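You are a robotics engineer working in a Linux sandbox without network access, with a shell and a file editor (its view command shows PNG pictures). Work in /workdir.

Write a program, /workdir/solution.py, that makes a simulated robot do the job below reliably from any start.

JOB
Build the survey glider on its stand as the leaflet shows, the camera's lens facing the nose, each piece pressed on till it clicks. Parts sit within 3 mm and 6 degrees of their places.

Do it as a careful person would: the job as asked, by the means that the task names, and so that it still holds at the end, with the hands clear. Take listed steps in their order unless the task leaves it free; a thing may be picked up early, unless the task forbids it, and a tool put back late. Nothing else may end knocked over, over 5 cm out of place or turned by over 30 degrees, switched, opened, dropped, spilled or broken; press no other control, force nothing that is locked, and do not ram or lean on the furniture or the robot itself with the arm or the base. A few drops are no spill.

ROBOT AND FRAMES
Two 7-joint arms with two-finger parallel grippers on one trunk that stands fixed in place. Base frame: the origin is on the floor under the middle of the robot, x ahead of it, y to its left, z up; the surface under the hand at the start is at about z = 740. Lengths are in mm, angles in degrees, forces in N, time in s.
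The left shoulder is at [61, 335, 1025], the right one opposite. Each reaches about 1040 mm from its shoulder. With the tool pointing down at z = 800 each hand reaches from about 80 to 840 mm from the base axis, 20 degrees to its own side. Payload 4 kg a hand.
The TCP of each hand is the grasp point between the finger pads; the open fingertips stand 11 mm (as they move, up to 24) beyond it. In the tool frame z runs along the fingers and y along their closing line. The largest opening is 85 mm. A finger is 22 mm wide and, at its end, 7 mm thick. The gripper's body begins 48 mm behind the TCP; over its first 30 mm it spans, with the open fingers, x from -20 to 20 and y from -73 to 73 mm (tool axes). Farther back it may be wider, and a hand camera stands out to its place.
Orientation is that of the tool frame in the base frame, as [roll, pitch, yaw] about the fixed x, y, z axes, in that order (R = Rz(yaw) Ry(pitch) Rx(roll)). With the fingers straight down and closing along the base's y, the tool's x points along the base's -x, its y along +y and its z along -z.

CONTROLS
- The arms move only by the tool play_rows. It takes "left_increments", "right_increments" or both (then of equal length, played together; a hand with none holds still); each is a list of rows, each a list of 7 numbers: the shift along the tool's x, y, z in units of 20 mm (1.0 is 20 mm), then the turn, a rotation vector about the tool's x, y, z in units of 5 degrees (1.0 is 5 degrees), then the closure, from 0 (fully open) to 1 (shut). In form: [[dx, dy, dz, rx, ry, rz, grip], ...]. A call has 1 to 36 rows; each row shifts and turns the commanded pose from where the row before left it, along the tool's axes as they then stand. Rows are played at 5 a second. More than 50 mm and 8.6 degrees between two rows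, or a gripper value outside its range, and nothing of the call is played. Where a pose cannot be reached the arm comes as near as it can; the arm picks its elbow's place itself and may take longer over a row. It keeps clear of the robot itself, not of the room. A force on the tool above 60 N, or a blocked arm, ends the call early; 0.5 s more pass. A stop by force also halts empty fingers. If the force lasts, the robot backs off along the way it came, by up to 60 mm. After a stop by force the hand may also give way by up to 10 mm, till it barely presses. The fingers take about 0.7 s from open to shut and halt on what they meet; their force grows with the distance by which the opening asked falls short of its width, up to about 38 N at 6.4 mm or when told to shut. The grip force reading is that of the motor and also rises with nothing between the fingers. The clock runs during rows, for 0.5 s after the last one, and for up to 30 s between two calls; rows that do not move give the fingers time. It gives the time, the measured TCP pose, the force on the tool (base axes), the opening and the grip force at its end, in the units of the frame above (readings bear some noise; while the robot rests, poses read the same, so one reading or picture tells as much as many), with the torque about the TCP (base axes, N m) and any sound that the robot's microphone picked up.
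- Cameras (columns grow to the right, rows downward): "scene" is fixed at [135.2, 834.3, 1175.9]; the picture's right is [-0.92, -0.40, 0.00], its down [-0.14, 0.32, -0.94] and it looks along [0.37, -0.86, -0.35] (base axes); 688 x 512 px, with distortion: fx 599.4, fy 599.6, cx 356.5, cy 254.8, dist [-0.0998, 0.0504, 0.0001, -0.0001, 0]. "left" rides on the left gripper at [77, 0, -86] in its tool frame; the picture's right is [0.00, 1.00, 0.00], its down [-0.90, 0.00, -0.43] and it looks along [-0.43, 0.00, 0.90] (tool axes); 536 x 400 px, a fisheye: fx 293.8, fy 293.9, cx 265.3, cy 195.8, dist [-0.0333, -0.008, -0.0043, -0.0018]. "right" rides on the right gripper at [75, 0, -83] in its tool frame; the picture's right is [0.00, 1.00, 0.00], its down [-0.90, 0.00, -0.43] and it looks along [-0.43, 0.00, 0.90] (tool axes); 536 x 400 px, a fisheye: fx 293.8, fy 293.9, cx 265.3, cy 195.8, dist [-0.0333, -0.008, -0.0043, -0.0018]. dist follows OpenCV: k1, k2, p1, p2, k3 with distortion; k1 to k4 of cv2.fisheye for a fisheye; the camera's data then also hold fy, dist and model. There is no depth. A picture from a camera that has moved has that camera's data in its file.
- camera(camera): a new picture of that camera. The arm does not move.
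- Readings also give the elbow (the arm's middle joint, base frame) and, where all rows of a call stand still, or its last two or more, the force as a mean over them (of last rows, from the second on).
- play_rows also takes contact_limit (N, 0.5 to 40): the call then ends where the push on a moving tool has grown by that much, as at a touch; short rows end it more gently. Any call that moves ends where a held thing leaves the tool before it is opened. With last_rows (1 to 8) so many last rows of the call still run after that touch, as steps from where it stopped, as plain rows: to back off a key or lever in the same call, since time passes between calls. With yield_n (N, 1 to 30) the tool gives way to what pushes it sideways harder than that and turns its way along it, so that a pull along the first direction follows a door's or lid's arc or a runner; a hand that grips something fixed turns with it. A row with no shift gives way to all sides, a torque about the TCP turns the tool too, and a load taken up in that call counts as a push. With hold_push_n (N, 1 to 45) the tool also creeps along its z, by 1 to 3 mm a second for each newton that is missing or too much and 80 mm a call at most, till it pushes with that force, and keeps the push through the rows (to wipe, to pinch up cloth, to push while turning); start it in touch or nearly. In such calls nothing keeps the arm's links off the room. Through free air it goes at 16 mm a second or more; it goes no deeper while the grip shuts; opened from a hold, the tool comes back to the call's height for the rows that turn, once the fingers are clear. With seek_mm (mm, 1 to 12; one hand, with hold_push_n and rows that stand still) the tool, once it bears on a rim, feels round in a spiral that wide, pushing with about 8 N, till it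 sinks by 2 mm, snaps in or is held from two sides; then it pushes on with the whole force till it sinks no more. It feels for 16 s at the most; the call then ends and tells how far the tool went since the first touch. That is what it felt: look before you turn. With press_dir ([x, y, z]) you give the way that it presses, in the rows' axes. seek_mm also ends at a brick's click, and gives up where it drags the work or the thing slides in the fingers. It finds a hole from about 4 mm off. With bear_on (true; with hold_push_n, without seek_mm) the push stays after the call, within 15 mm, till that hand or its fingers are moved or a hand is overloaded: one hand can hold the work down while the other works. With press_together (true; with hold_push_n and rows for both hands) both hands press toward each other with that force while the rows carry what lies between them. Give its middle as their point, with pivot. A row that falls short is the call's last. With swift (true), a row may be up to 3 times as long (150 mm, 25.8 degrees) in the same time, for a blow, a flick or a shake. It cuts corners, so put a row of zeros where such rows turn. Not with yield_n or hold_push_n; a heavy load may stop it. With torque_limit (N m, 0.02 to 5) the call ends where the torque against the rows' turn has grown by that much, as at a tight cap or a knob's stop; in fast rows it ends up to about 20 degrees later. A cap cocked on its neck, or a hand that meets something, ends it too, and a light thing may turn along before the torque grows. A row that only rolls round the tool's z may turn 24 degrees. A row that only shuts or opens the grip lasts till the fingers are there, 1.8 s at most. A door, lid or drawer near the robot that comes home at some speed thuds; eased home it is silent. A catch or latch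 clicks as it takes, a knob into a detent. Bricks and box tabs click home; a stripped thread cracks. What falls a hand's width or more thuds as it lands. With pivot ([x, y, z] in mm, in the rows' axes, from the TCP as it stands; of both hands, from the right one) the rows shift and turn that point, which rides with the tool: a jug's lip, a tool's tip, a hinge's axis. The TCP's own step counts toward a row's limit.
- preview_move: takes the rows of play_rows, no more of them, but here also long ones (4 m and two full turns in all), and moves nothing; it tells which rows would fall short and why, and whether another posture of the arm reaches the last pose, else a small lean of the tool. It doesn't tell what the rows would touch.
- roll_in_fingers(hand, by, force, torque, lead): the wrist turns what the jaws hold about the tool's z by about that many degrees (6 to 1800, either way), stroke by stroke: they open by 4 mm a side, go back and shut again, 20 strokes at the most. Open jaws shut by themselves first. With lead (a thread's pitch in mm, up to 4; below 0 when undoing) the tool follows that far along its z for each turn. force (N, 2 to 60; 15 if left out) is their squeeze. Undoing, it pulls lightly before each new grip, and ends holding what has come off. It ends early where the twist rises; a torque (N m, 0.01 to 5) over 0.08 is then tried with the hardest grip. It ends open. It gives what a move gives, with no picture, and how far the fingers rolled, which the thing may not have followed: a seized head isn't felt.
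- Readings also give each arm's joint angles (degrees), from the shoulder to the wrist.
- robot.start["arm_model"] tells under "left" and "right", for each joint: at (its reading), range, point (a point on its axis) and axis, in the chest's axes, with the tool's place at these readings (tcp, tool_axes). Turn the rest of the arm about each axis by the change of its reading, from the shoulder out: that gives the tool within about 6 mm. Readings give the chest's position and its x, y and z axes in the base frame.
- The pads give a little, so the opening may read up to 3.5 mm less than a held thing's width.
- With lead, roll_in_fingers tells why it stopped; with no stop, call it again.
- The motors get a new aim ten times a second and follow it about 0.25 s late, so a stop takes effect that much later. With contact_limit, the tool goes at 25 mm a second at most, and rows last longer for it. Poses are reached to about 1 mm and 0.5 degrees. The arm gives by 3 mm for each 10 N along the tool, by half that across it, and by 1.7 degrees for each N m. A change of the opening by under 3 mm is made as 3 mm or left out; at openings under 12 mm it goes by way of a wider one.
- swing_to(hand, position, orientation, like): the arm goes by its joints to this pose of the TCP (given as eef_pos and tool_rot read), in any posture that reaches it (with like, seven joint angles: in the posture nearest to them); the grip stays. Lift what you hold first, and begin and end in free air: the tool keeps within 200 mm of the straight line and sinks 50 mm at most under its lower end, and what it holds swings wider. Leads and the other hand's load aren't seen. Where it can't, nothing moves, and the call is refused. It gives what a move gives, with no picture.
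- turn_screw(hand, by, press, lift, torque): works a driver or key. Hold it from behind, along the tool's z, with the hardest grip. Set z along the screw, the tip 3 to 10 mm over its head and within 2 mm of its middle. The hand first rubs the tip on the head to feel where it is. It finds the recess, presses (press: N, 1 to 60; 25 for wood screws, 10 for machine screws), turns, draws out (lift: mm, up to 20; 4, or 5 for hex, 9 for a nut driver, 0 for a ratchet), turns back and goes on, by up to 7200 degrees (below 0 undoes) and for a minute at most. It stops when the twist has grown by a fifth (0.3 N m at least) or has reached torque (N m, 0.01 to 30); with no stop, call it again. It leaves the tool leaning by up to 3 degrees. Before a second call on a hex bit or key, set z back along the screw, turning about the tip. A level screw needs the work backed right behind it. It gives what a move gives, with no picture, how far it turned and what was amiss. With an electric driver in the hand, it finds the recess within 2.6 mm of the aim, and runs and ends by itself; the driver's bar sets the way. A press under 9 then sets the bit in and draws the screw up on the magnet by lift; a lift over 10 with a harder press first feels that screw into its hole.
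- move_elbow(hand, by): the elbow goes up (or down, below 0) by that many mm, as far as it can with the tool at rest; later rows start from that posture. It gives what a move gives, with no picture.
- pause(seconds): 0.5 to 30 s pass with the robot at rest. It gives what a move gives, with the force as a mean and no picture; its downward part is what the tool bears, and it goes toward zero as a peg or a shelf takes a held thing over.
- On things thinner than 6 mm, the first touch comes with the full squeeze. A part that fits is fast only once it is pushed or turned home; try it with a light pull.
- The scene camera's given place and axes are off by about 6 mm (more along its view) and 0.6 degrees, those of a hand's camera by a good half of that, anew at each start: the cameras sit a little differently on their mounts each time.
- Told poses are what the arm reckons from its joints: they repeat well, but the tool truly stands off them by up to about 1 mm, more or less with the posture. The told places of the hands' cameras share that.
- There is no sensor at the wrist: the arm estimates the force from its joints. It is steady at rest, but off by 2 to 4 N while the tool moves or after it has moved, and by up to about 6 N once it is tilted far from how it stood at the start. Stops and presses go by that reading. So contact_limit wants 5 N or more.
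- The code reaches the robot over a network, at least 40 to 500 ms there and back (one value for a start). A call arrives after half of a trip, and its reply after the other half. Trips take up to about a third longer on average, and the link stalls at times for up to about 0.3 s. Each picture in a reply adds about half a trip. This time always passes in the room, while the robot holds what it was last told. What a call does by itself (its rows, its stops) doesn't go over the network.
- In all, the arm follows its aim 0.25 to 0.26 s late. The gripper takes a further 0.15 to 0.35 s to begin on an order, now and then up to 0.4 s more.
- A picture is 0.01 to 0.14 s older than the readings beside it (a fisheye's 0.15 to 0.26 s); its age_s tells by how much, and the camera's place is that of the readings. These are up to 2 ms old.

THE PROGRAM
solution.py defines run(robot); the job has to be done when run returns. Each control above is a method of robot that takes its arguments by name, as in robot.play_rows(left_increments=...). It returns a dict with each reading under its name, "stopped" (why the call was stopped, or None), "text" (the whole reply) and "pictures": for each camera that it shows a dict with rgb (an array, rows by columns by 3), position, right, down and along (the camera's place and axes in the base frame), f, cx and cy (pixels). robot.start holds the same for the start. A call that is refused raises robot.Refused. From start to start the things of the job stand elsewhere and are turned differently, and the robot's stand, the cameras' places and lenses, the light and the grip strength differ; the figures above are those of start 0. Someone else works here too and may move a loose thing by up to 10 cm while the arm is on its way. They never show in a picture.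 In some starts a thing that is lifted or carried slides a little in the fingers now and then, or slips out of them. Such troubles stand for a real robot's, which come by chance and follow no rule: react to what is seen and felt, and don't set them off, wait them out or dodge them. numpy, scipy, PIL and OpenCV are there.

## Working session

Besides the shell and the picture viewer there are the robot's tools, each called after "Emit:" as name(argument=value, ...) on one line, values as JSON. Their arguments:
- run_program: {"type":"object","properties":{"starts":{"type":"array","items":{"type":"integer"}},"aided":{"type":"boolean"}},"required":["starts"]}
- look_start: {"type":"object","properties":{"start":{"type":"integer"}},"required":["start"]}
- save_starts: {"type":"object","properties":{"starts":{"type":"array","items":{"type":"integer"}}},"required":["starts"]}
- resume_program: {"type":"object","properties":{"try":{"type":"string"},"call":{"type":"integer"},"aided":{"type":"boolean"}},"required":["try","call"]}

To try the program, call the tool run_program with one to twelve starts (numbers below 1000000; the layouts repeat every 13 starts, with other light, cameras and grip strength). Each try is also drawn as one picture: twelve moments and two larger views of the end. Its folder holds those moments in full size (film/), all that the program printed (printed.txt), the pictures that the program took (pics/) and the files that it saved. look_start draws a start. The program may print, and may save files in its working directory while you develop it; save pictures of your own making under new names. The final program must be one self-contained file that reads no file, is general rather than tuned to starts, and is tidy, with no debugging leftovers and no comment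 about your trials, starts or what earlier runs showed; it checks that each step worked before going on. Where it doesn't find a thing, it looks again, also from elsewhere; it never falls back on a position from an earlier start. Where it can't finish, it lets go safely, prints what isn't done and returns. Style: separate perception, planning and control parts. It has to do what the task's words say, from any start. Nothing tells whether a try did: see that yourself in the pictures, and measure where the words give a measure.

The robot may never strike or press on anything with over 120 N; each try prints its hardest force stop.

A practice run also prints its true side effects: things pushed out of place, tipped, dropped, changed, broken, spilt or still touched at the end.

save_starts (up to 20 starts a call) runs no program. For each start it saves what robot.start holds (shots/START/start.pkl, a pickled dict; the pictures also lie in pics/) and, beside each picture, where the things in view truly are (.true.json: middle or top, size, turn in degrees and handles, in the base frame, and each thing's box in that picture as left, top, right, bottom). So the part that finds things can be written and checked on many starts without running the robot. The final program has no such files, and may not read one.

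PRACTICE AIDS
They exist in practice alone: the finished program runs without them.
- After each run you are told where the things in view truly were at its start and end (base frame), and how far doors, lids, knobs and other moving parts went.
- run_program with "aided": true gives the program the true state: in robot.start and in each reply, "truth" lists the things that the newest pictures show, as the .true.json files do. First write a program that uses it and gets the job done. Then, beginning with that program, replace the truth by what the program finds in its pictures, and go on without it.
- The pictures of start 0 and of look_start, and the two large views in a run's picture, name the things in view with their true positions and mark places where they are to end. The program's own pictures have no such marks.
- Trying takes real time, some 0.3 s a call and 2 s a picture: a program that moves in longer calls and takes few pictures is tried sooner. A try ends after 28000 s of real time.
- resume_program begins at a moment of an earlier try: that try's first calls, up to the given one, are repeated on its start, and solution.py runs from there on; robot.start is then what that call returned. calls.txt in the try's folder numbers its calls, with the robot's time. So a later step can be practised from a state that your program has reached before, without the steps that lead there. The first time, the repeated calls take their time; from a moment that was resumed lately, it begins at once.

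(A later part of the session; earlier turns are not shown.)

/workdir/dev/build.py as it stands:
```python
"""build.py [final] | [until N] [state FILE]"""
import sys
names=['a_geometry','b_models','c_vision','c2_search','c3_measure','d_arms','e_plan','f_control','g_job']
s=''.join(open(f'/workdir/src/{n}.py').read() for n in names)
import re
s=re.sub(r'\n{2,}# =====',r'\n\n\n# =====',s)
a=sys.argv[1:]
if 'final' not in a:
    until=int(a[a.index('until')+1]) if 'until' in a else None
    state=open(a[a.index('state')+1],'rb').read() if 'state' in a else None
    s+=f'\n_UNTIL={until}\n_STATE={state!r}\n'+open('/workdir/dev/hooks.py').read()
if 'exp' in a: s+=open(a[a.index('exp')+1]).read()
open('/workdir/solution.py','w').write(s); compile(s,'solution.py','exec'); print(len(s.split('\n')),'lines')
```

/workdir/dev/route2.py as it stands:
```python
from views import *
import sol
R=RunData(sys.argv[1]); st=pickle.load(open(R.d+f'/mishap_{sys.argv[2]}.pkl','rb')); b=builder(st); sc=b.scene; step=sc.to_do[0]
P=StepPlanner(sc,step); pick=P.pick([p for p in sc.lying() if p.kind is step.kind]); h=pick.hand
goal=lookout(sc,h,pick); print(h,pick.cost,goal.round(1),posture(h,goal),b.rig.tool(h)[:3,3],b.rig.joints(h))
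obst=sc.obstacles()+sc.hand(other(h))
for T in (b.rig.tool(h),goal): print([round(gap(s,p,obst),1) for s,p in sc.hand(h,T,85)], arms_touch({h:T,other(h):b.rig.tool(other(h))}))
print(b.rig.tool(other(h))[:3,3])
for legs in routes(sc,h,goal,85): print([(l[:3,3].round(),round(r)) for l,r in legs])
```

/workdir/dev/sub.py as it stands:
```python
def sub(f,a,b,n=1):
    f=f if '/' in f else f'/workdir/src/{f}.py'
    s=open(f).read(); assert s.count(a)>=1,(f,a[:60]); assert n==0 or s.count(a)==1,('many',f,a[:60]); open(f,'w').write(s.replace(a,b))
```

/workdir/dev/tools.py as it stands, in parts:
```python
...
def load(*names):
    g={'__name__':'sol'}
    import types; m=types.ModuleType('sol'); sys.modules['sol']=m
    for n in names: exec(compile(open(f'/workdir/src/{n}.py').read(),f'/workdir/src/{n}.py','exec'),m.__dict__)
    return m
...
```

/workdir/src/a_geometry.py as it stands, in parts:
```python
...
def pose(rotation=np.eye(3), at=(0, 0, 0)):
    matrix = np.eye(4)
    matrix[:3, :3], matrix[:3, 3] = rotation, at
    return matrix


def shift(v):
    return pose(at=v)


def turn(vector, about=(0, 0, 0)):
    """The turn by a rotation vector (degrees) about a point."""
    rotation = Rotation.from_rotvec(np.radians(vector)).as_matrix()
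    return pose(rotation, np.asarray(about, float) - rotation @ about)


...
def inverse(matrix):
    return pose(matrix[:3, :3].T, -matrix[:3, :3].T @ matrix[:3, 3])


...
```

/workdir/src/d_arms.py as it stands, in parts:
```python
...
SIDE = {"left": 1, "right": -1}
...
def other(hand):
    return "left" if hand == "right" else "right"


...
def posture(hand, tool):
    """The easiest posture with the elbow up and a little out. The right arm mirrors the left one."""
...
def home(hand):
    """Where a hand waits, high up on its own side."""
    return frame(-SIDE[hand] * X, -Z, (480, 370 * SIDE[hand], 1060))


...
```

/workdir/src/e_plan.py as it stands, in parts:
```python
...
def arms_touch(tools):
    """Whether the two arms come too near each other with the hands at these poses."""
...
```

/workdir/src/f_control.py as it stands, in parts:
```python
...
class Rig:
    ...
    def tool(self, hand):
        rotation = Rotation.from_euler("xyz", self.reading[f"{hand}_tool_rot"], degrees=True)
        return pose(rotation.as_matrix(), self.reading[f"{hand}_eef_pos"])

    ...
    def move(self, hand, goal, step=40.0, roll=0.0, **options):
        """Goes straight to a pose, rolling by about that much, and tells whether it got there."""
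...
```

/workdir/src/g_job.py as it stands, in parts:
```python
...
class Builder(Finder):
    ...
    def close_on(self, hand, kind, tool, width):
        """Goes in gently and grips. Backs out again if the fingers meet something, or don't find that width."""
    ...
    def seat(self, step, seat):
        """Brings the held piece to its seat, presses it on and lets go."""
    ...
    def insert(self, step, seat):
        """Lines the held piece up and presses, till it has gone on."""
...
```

```bash
cd /workdir && cat > /tmp/t.py <<'EOF'
import sys; sys.path.insert(0,'dev')
from sub import sub
sub('e_plan','''def routes(scene''','''def strain_at(hand, *tools):
    """The greatest strain of an arm at some poses; over 1 also if it would be too near the other arm at its home."""
    strain = max(posture(hand, tool).strain for tool in tools)
    across = [tool for tool in tools if strain < 1 and SIDE[hand] * tool[1, 3] < 0]
    return strain + any(arms_touch({hand: tool, other(hand): home(other(hand))}) for tool in across)


def routes(scene''')
sub('e_plan','if posture(hand, at).strain < 0.85 and gap','if strain_at(hand, at) < 0.85 and gap')
sub('e_plan','''max(posture(hand, shift(Z * height) @ tool).strain for height in (0, self.step.stroke + 25))
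            if lean < 35 and strain < 0.92:''','''strain_at(hand, tool, shift(Z * (self.step.stroke + 25)) @ tool) if lean < 35 else np.inf
            if strain < 0.92:''')
sub('e_plan','max(posture(hand, planned @ shift(-Z * back)).strain for back in (0, 60))','strain_at(hand, planned, planned @ shift(-Z * 60))')
sub('e_plan','posture(hold.hand, tool).strain < 0.7','strain_at(hold.hand, tool) < 0.7')
sub('g_job','''            if presses < 4:
                place = scene.base @ pose(seat[:3, :3], place[:3, 3])
                self.close_on(hand, step.kind, place @ grasp, hold.grip.width)
                scene.hold = replace(hold, inside=inverse(rig.tool(hand)) @ place)
''','''            if presses < 4:
                place = scene.base @ pose(seat[:3, :3], place[:3, 3])
                self.close_on(hand, step.kind, place @ grasp, hold.grip.width)
                scene.hold = replace(hold, inside=inverse(rig.tool(hand)) @ place)
                if in_place and askew > MOST_ASKEW:
                    rig.move(hand, turn(-Z * error[5], place[:3, 3]) @ rig.aim[hand])
''')
sub('g_job','askew < 2.2','askew <= MOST_ASKEW')
sub('g_job','''SURVEY_STATIONS = [(560, 340), (450, 220), (570, 100), (440, -10)]
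''','''SURVEY_STATIONS = [(560, 340), (450, 220), (570, 100), (440, -10)]
MOST_ASKEW = 1.7  # How far the play on its pins may shift a seated piece's middle.
''')
EOF
python3 /tmp/t.py; python3 dev/build.py final; python3 dev/lint.py; cd dev;  python3 route2.py 024_start45 1 | tail -8; cd ..; grep "state" runs/024_start44/log.txt | tail -8;  python3 - <<'EOF'
import pickle
for f in ['023_start7/mishap_d0','023_start4/mishap_d0','023_start0/mishap_d5','023_start3/mishap_d5']:
    print(f,pickle.load(open(f'runs/{f}.pkl','rb'))['call'])
EOF
grep -n "" runs/024_start44/calls.txt | awk '$2>870 && $2<880' | cut -c1-150
```

```text
2500 lines
unused def run
unused def __post_init__
undefined set()
        30.17751388,  74.32742895,  85.79255387]), elbow=array([ 232.84752762,   21.8317615 , 1247.41115451]), wrist=array([ 258.49254924, -279.2709394 , 1161.01678909]), strain=0.0) [ 480.9  370.6 1058.6] [-28.8  19.  -32.5  84.4  10.1  79.8  86. ]
[15.0] False
[15.0] False
[ 479.7 -370.3 1060.1]
[(array([ 283., -276.,  852.]), 82)]
[(array([ 480.,  370., 1060.]), 0), (array([ 283., -276.,  852.]), 82)]
[(array([ 481.,  301., 1059.]), 0), (array([ 283., -276.,  852.]), 82)]
[(array([ 283., -276.,  852.]), 82)]
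 620.6    state 6 call 301
 692.7    state 7 call 341
 804.1    state 8 call 402
 878.3    state 9 call 438
 941.6    state 10 call 469
 996.4    state 11 call 498
1085.4    state 12 call 540
1177.6    state 13 call 586
023_start7/mishap_d0 54
023_start4/mishap_d0 38
023_start0/mishap_d5 332
023_start3/mishap_d5 352
433:433 870.7 s play_rows
434:434 874.3 s play_rows
435:435 876.3 s play_rows
436:436 878.3 s play_rows
437:437 878.7 s camera
438:438 879.5 s camera
```

```bash
cd /workdir; ls; wc -l src/*; ls runs | tail -20; cat dev/build.py
```

```text
dev
pics
runs
shots
solution.py
src
start0
v
   201 src/a_geometry.py
   299 src/b_models.py
   323 src/c2_search.py
    96 src/c3_measure.py
   297 src/c_vision.py
   116 src/d_arms.py
   493 src/e_plan.py
   164 src/f_control.py
   504 src/g_job.py
  2493 total
021_start23
021_start27
021_start38
021_start39
021_start41
022_start0
022_start3
022_start4
022_start7
022_start9
023_start0
023_start3
023_start4
023_start7
024_start42
024_start43
024_start44
024_start45
024_start46
024_start47
"""build.py [final] | [until N] [state FILE]"""
import sys
names=['a_geometry','b_models','c_vision','c2_search','c3_measure','d_arms','e_plan','f_control','g_job']
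s=''.join(open(f'/workdir/src/{n}.py').read() for n in names)
import re
s=re.sub(r'\n{2,}# =====',r'\n\n\n# =====',s)
a=sys.argv[1:]
if 'final' not in a:
    until=int(a[a.index('until')+1]) if 'until' in a else None
    state=open(a[a.index('state')+1],'rb').read() if 'state' in a else None
    s+=f'\n_UNTIL={until}\n_STATE={state!r}\n'+open('/workdir/dev/hooks.py').read()
if 'exp' in a: s+=open(a[a.index('exp')+1]).read()
open('/workdir/solution.py','w').write(s); compile(s,'solution.py','exec'); print(len(s.split('\n')),'lines')
```

```bash
cd /workdir; cat src/g_job.py
```

```text
# ======================================================================================================
# The job
# ======================================================================================================

SURVEY_STATIONS = [(560, 340), (450, 220), (570, 100), (440, -10)]
MOST_ASKEW = 1.7  # How far the play on its pins may shift a seated piece's middle.


class GiveUp(Exception):
    """The job can't be finished."""


class Mover:
    """Takes the hands through the scene."""

    def __init__(self, robot):
        self.rig = Rig(robot)
        self.eyes, self.scene = Eyes(self.rig), Scene(self.rig)

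    def holds(self, hand):
        return bool(self.scene.hold) and self.scene.hold.hand == hand

    def go(self, hand, goal, step=40.0, **options):
        """One straight move, which has to arrive, and with the held piece."""
        arrived = self.rig.move(hand, goal, step, **options)
        if self.scene.hold and self.rig.opening(self.scene.hold.hand) < 1.5:
            raise Slip("the fingers are empty")
        if not arrived:
            raise Mishap(f"the {hand} hand did not get where it should")

    @contextlib.contextmanager
    def attempt(self, hand, tool):
        """Notes a setback at this pose if what it encloses fails, other than by a slip."""
        try:
            yield
        except Mishap as mishap:
            self.scene.setbacks += [] if isinstance(mishap, Slip) else [(hand, tool)]
            raise

    def route(self, hand, goal, opening=0.0):
        """The legs of a clear way to a pose that the arm can follow, or None."""
        self.rig.lift_elbow(hand)
        ways = routes(self.scene, hand, goal, max(self.rig.opening(hand), opening))
        return next((legs for legs in ways if self.rig.can_go(hand, legs)), None)

    def travel(self, hand, goal, opening=0.0, legs=None):
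        """Goes to a pose by a clear way, and brings empty fingers to an opening."""
        rig, scene, widest = self.rig, self.scene, gripper(max(self.rig.opening(hand), opening))
        with self.attempt(hand, goal):
            legs = legs or self.route(hand, goal, opening)
            for which in (other(hand), hand):
                if not legs and not self.parked(which) and (which == hand or not self.holds(which)):
                    self.park(which)
                    legs = self.route(hand, goal, opening)
            if not legs:
                raise Mishap(f"there is no clear way for the {hand} hand")
            for leg, roll in legs:
                if opening and gap(widest, rig.tool(hand), scene.obstacles() + scene.hand(other(hand))) > 8:
                    rig.order_opening(hand, opening)
                self.go(hand, leg, 20 if self.holds(hand) else 40, roll=roll)
                rig.lift_elbow(hand)
        if opening and abs(rig.opening(hand) - opening) > 4:
            rig.set_opening(hand, opening)

    def parked(self, hand):
        return apart(self.rig.tool(hand), home(hand))[0] < 15

    def park(self, hand):
        """Takes a hand home, and its arm back to the easy posture."""
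        rig = self.rig
        if not self.parked(hand):
            legs = self.route(hand, home(hand)) or next(routes(self.scene, hand, home(hand), rig.opening(hand)), [])
            for leg, roll in legs:
                if not rig.move(hand, leg, roll=roll):
                    break
                rig.lift_elbow(hand)
            self.rise(hand, 1030)
        if not self.parked(hand) or np.abs(rig.joints(hand) - posture(hand, home(hand)).joints).max() > 45:
            rig.swing(hand, home(hand))
        if not self.parked(hand):
            raise Mishap(f"the {hand} hand can't get home")

    def rise(self, hand, height):
        tool = self.rig.tool(hand)
        if tool[2, 3] < height - 5:
            self.rig.move(hand, shift(Z * (height - tool[2, 3])) @ tool)


class Finder(Mover):
    """Finds out where things are, and keeps track of them."""

    def __init__(self, robot):
        super().__init__(robot)
        self.false_finds, self.last_sighting, self.searched = [], np.zeros(3), False

    def lose(self, piece, last_place):
        piece.place, self.last_sighting, self.searched = None, last_place[:3, 3], False

    def survey(self):
        """Brings the hands home, calibrates the cameras and finds the board, the leaflet and the kit."""
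        rig, eyes, scene = self.rig, self.eyes, self.scene
        views = {hand: [eyes.view(hand, rig.reading["pictures"][hand])] for hand in SIDE}
        for hand in SIDE:
            self.rise(hand, 1070)
        for hand in ("right", "left", "right"):
            if not self.parked(hand) and not rig.swing(hand, home(hand)):
                rig.move(hand, home(hand))
        for aside in (0, 70):
            for hand in SIDE:
                for x, y in SURVEY_STATIONS:
                    rig.move(hand, pose(home(hand)[:3, :3], (x - aside, (y + aside) * SIDE[hand], 1040 + aside / 2)))
                    views[hand].append(eyes.view(hand))
                rig.move(hand, home(hand))
            scene.board = eyes.calibrate(views)
            if scene.board is not None:
                scene.leaflet = find_leaflet(views["left"] + views["right"], scene.board)
                return self.identify(views["left"] + views["right"], POSSIBLE)
        raise GiveUp("the board is nowhere to be seen")

    def identify(self, views, least):
        """Looks for the stand and the pieces, where these are missing, in some views; least is the belief needed."""
        scene = self.scene
        if scene.base is None:
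            for _, stand_body in discover([STAND], views, scene.things(), scene.board, POSSIBLE):
                bodies = [glider_body(scene.built, stand_body.place @ twin) for twin in STAND.twins]
                for body in bodies:
                    fit([body], best_views(views, body.shape, body.place), scene.surroundings())
                best = max(bodies, key=lambda body: body.evidence)
                scene.base = best.place if best.support > least - 0.07 else None
        for _, group in itertools.groupby(scene.missing(), lambda piece: piece.kind.colour):
            wanted = [piece.kind for piece in group]
            for kind, body in discover(wanted, views, scene.things() + self.false_finds, scene.board, least):
                scene.locate(next(piece for piece in scene.missing() if piece.kind is kind), body.place)

    def search(self):
        """Looks for what is missing from more and more places, first near where it was last seen."""
        scene, views, self.searched = self.scene, [], True
        for stations, least in zip(search_rounds(scene.board, self.last_sighting), (LIKELY, POSSIBLE)):
            for index, (hand, tool) in enumerate(stations):
                if scene.base is not None and not scene.missing():
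                    return
                self.park(other(hand))
                if not self.holds(hand) and (legs := self.route(hand, tool, FULL_OPENING)):
                    self.travel(hand, tool, FULL_OPENING, legs)
                    views.append(self.eyes.view(hand))
                if index == len(stations) - 1:
                    self.identify(views, least)
                elif len(views) > 1:
                    self.identify(views[-5:], SURE)
        if self.false_finds:
            self.false_finds = []
            self.identify(views, POSSIBLE)

    def track(self, target, views):
        """Measures a lying piece and its neighbours again. Raises a Mishap if one of them is no longer there."""
        scene, expected = self.scene, target.place
        near = [piece for piece in scene.lying()
                if gap(piece.kind.shape, piece.place, [(target.kind.shape, expected)], 60) < 60]
        for piece in sorted(near, key=lambda piece: piece is not target):
            things = scene.things(but=[piece])
            body = remeasure(piece.kind, piece.place, views, things)
            support = min(body.support, support_in(body, views[-1]) + 0.1)
            if (support > fair_support(piece.kind, body.place, things) and body.seen > 30 if piece is target
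                    else support > 0.8 and body.seen > 60):
                scene.locate(piece, brought_to_rest(piece.kind, body, views[-1], scene.board, things))
            elif piece is target or support < 0.25 and body.seen > 150:
                self.lose(piece, piece.place)
                self.identify(views[-1:], LIKELY)
                if piece.place is None:
                    self.false_finds += [(piece.kind.shape, expected)] if piece is target and support < 0.35 else []
                    raise Mishap(f"the {piece.kind.name} is no longer where it was seen")

    def sight_glider(self, views, in_the_way):
        """Measures the glider in a view from each hand, and with it how far the second arm disagrees with the first."""
        scene = self.scene
        glider = glider_body(scene.built, scene.base)
        fit([glider], views, scene.surroundings() + [in_the_way], (12, 6, 3, 2), [(views[1:], OTHER_ARM_SLACK)])
        scene.base = glider.place if glider.support > 0.25 else None
        if scene.base is None:
            raise Mishap("the stand is no longer where it was seen")

    def sight_held(self, *hands, with_glider=False):
        """Measures the held piece, and the glider if asked, with these hands' cameras.

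        Gives the piece's pose as the first of these hands has to take it, since the arms don't quite agree.
        """
        scene, hold, views = self.scene, self.scene.hold, [self.eyes.view(hand) for hand in hands]
        kind, own = hold.piece.kind, views[hands.index(hold.hand)]
        if with_glider:
            self.sight_glider(views, (kind.shape, own.tool @ hold.inside))
        body, inside = held_body(kind, hold.inside, own, views, scene.things(), [] if with_glider else views[1:])
        backwards = kind is LONG_PIN and len(views) > 1 and not hold.passed and is_reversed(body, scene.things())
        if body.support > 0.3:
            hold.inside = inside @ END_OVER_END if backwards else inside
        if backwards or body.support <= 0.3:
            hold.doubtful = True
            raise Mishap(f"the {kind.name} doesn't sit in the fingers as it should")
        return body.place

    def sight_seated(self, step, seat, hand):
        """The pose in the beam's frame of a piece that has been let go on its seat, or None if it isn't there."""
        scene, views = self.scene, [self.eyes.view(hand), self.eyes.view(other(hand))]
        self.sight_glider(views, (step.kind.shape, scene.base @ seat))
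        body = seated_body(step, scene.base @ seat, views, scene.things())
        return inverse(scene.base) @ body.place if body.support > 0.4 else None


@dataclass
class Placing:
    """A piece that has been brought to its seat, and is not yet known to sit there; heard counts the sounds before."""
    hold: Hold
    seat: np.ndarray
    heard: int


class Builder(Finder):
    """Builds the glider."""

    def __init__(self, robot):
        super().__init__(robot)
        self.moved_aside, self.placing = [], None

    def build(self):
        self.survey()
        while self.scene.to_do:
            self.carry_out(self.scene.to_do[0])

    def carry_out(self, step):
        """Does whatever brings a step nearer, in the scene as it is, till its piece is seated."""
        scene, mishaps = self.scene, 0
        for _ in range(40):
            try:
                self.advance(step)
            except Mishap as mishap:
                print(f"{step.name}: {mishap}")
                mishaps += 1
                self.recover(mishap, start_afresh=mishaps % 3 == 0)
            if step not in scene.to_do:
                return print(f"{step.name}: done")
            if mishaps > 9:
                break
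        raise GiveUp(f"{step.name}: too many tries")

    def advance(self, step):
        scene, hold, planner = self.scene, self.scene.hold, StepPlanner(self.scene, step)
        if scene.base is None:
            self.search()
        if scene.base is None:
            raise GiveUp("the stand is nowhere to be seen")
        if not hold:
            return self.confirm(step) if self.placing else self.fetch(step)
        self.placing = None
        use = hold.grip.use if hold.piece.kind is step.kind and not hold.doubtful else SHIFTING
        if use == PRESSING and (seating := planner.seating(hold.hand, hold.inside, hold.grip.width)):
            return self.seat(step, seating.seat)
        near = self.rig.tool(hold.hand)[:3, 3]
        if use != SHIFTING and (meeting := planner.meeting(hold.hand, hold.inside, hold.grip.width, near)):
            return self.hand_over(meeting)
        return self.put_down()

    def recover(self, mishap, start_afresh):
        """Takes the empty hands home. To start afresh, a held piece is taken there too, and then put down."""
        scene = self.scene
        if scene.hold and isinstance(mishap, Slip):
            self.lose(scene.hold.piece, self.rig.tool(scene.hold.hand))
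            scene.hold = None
        if scene.hold and start_afresh:
            scene.hold.doubtful = True
        for hand in sorted(SIDE, key=self.holds):
            if start_afresh or not self.holds(hand):
                with contextlib.suppress(Mishap):
                    self.park(hand)

    def fetch(self, step):
        """Picks up a piece for a step, or first moves aside one that is or would be in the way."""
        scene, planner = self.scene, StepPlanner(self.scene, step)
        needed = all(piece.place is None for piece in scene.loose if piece.kind is step.kind)
        if scene.missing() and (needed or not self.searched):
            self.search()
        wanted = [piece for piece in scene.lying() if piece.kind is step.kind]
        if not wanted:
            raise GiveUp(f"the {step.kind.name} is nowhere to be seen")
        movable = [piece for piece in scene.lying() if piece not in self.moved_aside]
        aside = overshadowed(scene, step, [piece for piece in movable if piece not in wanted])
        fallen = [piece for piece in wanted if gap(piece.kind.shape, piece.place, scene.glider()) < 3]
        plan = None if aside else planner.pick(fallen) or planner.pick(wanted)
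        if not aside and (not plan or plan.cost > NUDGING_COST):
            aside = blocking(scene, wanted, movable)
        if aside:
            self.take(plan_pick(scene, [aside]))
            if scene.hold:
                self.moved_aside.append(aside)
                self.put_down()
        elif plan:
            self.take(plan, planner.sequel)
        else:
            for piece in wanted:
                self.lose(piece, piece.place)
            raise Mishap(f"the fingers can't get at the {step.kind.name}")

    def take(self, plan, sequel=None):
        """Looks at a lying piece from near by, grips it and lifts it; or leaves it, if it lies worse than thought."""
        scene, rig, hand, piece = self.scene, self.rig, plan.hand, plan.piece
        whole_cost, own_cost, views = plan.cost, approach(scene, hand, piece, plan.grasp).cost, []
        self.park(other(hand))
        self.travel(hand, lookout(scene, hand, plan), FULL_OPENING)
        for _ in range(3):
            views = views[-1:] + [self.eyes.view(hand)]
            self.track(piece, views)
            plan = approach(scene, hand, piece, plan.grasp)
            if not plan or plan.cost > own_cost + 1:
                if not (plan := plan_pick(scene, [piece], [hand], whole_cost + 4, sequel)):
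                    return
                own_cost = approach(scene, hand, piece, plan.grasp).cost
            if len(views) > 1 and on_line(rig.tool(hand), plan.tool) and abs(rig.opening(hand) - plan.opening) < 4:
                break
            self.travel(hand, backed_off(plan.tool, plan.opening, scene.things()), plan.opening)
        self.close_on(hand, piece.kind, plan.tool, plan.grasp.grip.width)
        scene.hold = Hold(hand, piece, gripped(plan.grasp, inverse(rig.tool(hand)) @ piece.place), plan.grasp.grip)
        piece.place, self.false_finds = None, []
        self.go(hand, way_out(scene, hand), 15)
        self.sight_held(hand)

    def close_on(self, hand, kind, tool, width):
        """Goes in gently and grips. Backs out again if the fingers meet something, or don't find that width."""
        rig, start, opening = self.rig, self.rig.tool(hand), self.rig.opening(hand)
        if rig.move(hand, tool, 12, contact_limit=10):
            with contextlib.suppress(Slip):
                rig.set_opening(hand, 0)
                if 0.94 * width < rig.opening(hand) < width + 4:
                    return
            rig.set_opening(hand, opening)
        rig.move(hand, start, 15)
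        self.scene.setbacks.append((hand, tool))
        raise Mishap(f"the fingers did not get hold of the {kind.name}")

    def let_go(self, hand, width, things):
        """Opens the fingers a little, and draws them back till they are clear of these things."""
        self.rig.set_opening(hand, width + 11)
        self.go(hand, backed_off(self.rig.tool(hand), width + 11, things), 20)

    def hand_over(self, meeting):
        """Holds the piece out, and has the other hand take it."""
        scene, rig, hold, grasp = self.scene, self.rig, self.scene.hold, meeting.grasp
        giver, taker, kind, opening = hold.hand, other(hold.hand), hold.piece.kind, grasp.grip.width + 14
        self.travel(giver, meeting.place @ inverse(hold.inside))
        place = rig.tool(giver) @ hold.inside
        for _ in range(3):
            self.travel(taker, backed_off(place @ grasp.tool, opening, scene.hand(giver)), opening)
            place = self.sight_held(taker, giver)
            if on_line(rig.tool(taker), place @ grasp.tool):
                break
        if min(gap(gripper(o), grasp.tool, [(gripper(hold.grip.width), inverse(hold.inside))])
               for o in (grasp.grip.width, opening)) < 1:
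            raise Mishap(f"the {kind.name} has shifted in the fingers")
        self.close_on(taker, kind, place @ grasp.tool, grasp.grip.width)
        scene.hold = Hold(taker, hold.piece, gripped(grasp, inverse(rig.tool(taker)) @ place), grasp.grip, True)
        self.let_go(giver, hold.grip.width, scene.hand(taker))
        self.sight_held(taker, giver)

    def put_down(self):
        """Lays the held piece on a free spot of the board."""
        scene, rig, hold = self.scene, self.rig, self.scene.hold
        self.park(other(hold.hand))
        place = plan_put_down(scene)
        if place is None:
            raise GiveUp(f"there is no room to put the {hold.piece.kind.name} down")
        tool = place @ inverse(hold.inside)
        tool = shift(Z * max(0, -gap(gripper(hold.grip.width), tool, [(GROUND, scene.board)]))) @ tool
        self.travel(hold.hand, shift(Z * (40 if hold.doubtful else 20)) @ tool)
        rig.move(hold.hand, shift(-Z) @ tool, 6, contact_limit=6)
        hold.piece.place, scene.hold = place, None
        self.let_go(hold.hand, hold.grip.width, scene.things())

    def seat(self, step, seat):
        """Brings the held piece to its seat, presses it on and lets go."""
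        scene, rig, hold = self.scene, self.rig, self.scene.hold
        free, above = other(hold.hand), self.over(seat, step.stroke + 18)
        if SIDE[free] * (rig.tool(free) - above)[1, 3] < 40:
            self.park(free)
        self.travel(hold.hand, above)
        self.placing = Placing(hold, seat, len(rig.sounds))
        self.watch(free, apply(scene.base @ seat, Z * (step.stroke + 5)))
        with self.attempt(hold.hand, self.over(seat, 0)):
            self.insert(step, seat)
        self.release()

    def release(self):
        scene, hold = self.scene, self.scene.hold
        place, scene.hold = self.rig.tool(hold.hand) @ hold.inside, None
        self.let_go(hold.hand, hold.grip.width, scene.things() + [(hold.piece.kind.shape, place)])

    def clicked(self):
        """Whether the piece that is being placed has snapped on, and has not popped off again."""
        return self.rig.sounds[self.placing.heard:][-1:] == ["snap"]

    def confirm(self, step):
        """Makes sure that a piece which has been let go has clicked and sits where it should; else presses it again."""
        scene, rig, hold, seat = self.scene, self.rig, self.placing.hold, self.placing.seat
        hand, grasp, holds_fast = hold.hand, nearest_grasp(hold).tool, False
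        if self.parked(hand):
            self.travel(hand, shift(Z * (step.stroke + 50)) @ scene.base @ seat @ grasp, hold.grip.width + 11)
            self.watch(other(hand), apply(scene.base @ seat, Z * 20))
        for presses in range(5):
            place = self.sight_seated(step, seat, hand)
            if place is None or np.linalg.norm((place - seat)[:2, 3]) > 6 or apart(place, seat)[1] > 20:
                self.placing = None
                self.lose(hold.piece, scene.base @ seat)
                raise Mishap(f"the {step.kind.name} is not on its seat")
            error = offset(seat, place)
            askew = np.linalg.norm((offset(seat, place, step.kind.shape.centre) - error)[:2])
            in_place = np.linalg.norm(error[:2]) < 4.5 and error[2] < 2.5 and np.linalg.norm(error[3:]) < 5
            if in_place and (askew <= MOST_ASKEW or presses > 1) and (self.clicked() or holds_fast):
                self.placing = None
                return scene.mark_done(step, hold.piece, seat)
            if presses < 4:
                place = scene.base @ pose(seat[:3, :3], place[:3, 3])
                self.close_on(hand, step.kind, place @ grasp, hold.grip.width)
                scene.hold = replace(hold, inside=inverse(rig.tool(hand)) @ place)
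                if in_place and askew > MOST_ASKEW:
                    rig.move(hand, turn(-Z * error[5], place[:3, 3]) @ rig.aim[hand])
                if presses == 3 and not self.clicked():
                    holds_fast = self.try_pull(step, seat, error[2])
                rig.push_down(hand, max(error[2], 0))
                self.release()
        raise Mishap(f"the {step.kind.name} does not go home")

    def try_pull(self, step, seat, height):
        """Pulls lightly at a piece that has not clicked. A loose one may be the wrong way round, and is taken off."""
        rig, hold = self.rig, self.scene.hold
        start = rig.tool(hold.hand)
        rig.move(hold.hand, shift(Z * 12) @ start, 3, contact_limit=10 if height < 2.5 else 22)
        if self.height_over(seat) < height + 4:
            return rig.move(hold.hand, start, 3)
        hold.doubtful = True
        self.go(hold.hand, self.over(seat, step.stroke + 15), 6)
        raise Mishap(f"the {step.kind.name} does not click")

    def over(self, seat, height):
        """The tool's pose that has the held piece at a height over its seat."""
        return self.scene.base @ shift(Z * height) @ seat @ inverse(self.scene.hold.inside)

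    def watch(self, hand, point):
        """Brings the free hand to where its camera sees a point from the side; if it can't, it looks on from home."""
        other_eye = apply(self.rig.tool(other(hand)), self.eyes.mount[other(hand)][:3, 3])
        for _ in range(2):
            for _ in range(4):
                tool = next(viewpoints(self.scene, hand, self.eyes.mount[hand], point, other_eye), home(hand))
                if legs := self.route(hand, tool, FULL_OPENING):
                    return self.travel(hand, tool, FULL_OPENING, legs)
                self.scene.setbacks.append((hand, tool))
            self.park(hand)

    def insert(self, step, seat):
        """Lines the held piece up and presses, till it has gone on."""
        rig, hand = self.rig, self.scene.hold.hand
        for seek in (3, 5, 7):
            for height in (9, 4):
                self.height_over(seat)
                self.go(hand, self.over(shift(Y * step.aside) @ seat, step.stroke + height), 6)
            rig.feel_in(hand, seek)
            if self.clicked():
                return
            if (height := self.height_over(seat)) < step.stroke - 5:
                return self.push_home(step, seat, height)
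            self.go(hand, shift(Z * 16) @ rig.tool(hand), 8)
        raise Mishap(f"the {step.kind.name} does not go on")

    def push_home(self, step, seat, height):
        """Eases a piece that has gone on without a click, sets it straight and pushes again."""
        hand = self.scene.hold.hand
        for aside in (2 * step.aside, 3 * step.aside):
            self.rig.move(hand, self.over(shift(Y * aside * (height > 3)) @ seat, height + 2), 4)
            self.rig.push_down(hand, height + 2)
            if self.clicked() or (height := self.height_over(seat)) < 3:
                return

    def height_over(self, seat):
        """Measures the held piece and the glider with both cameras; gives the piece's height over its seat."""
        hand = self.scene.hold.hand
        place = self.sight_held(hand, other(hand), with_glider=True)
        return (inverse(self.scene.base) @ place - seat)[2, 3]

    def withdraw(self):
        """Puts down what is still held, and takes the hands clear."""
        if self.scene.hold and self.scene.base is not None:
            with contextlib.suppress(Mishap, GiveUp):
                self.put_down()
        for hand in SIDE if self.scene.leaflet is not None else ():
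            with contextlib.suppress(Mishap):
                self.park(hand)


def run(robot):
    builder = Builder(robot)
    try:
        builder.build()
    except GiveUp as reason:
        print(f"Stopping: {reason}.")
    builder.withdraw()
    left = [step.name for step in builder.scene.to_do]
    print("Not done: " + ", ".join(left) + "." if left else "The glider is built.")
```

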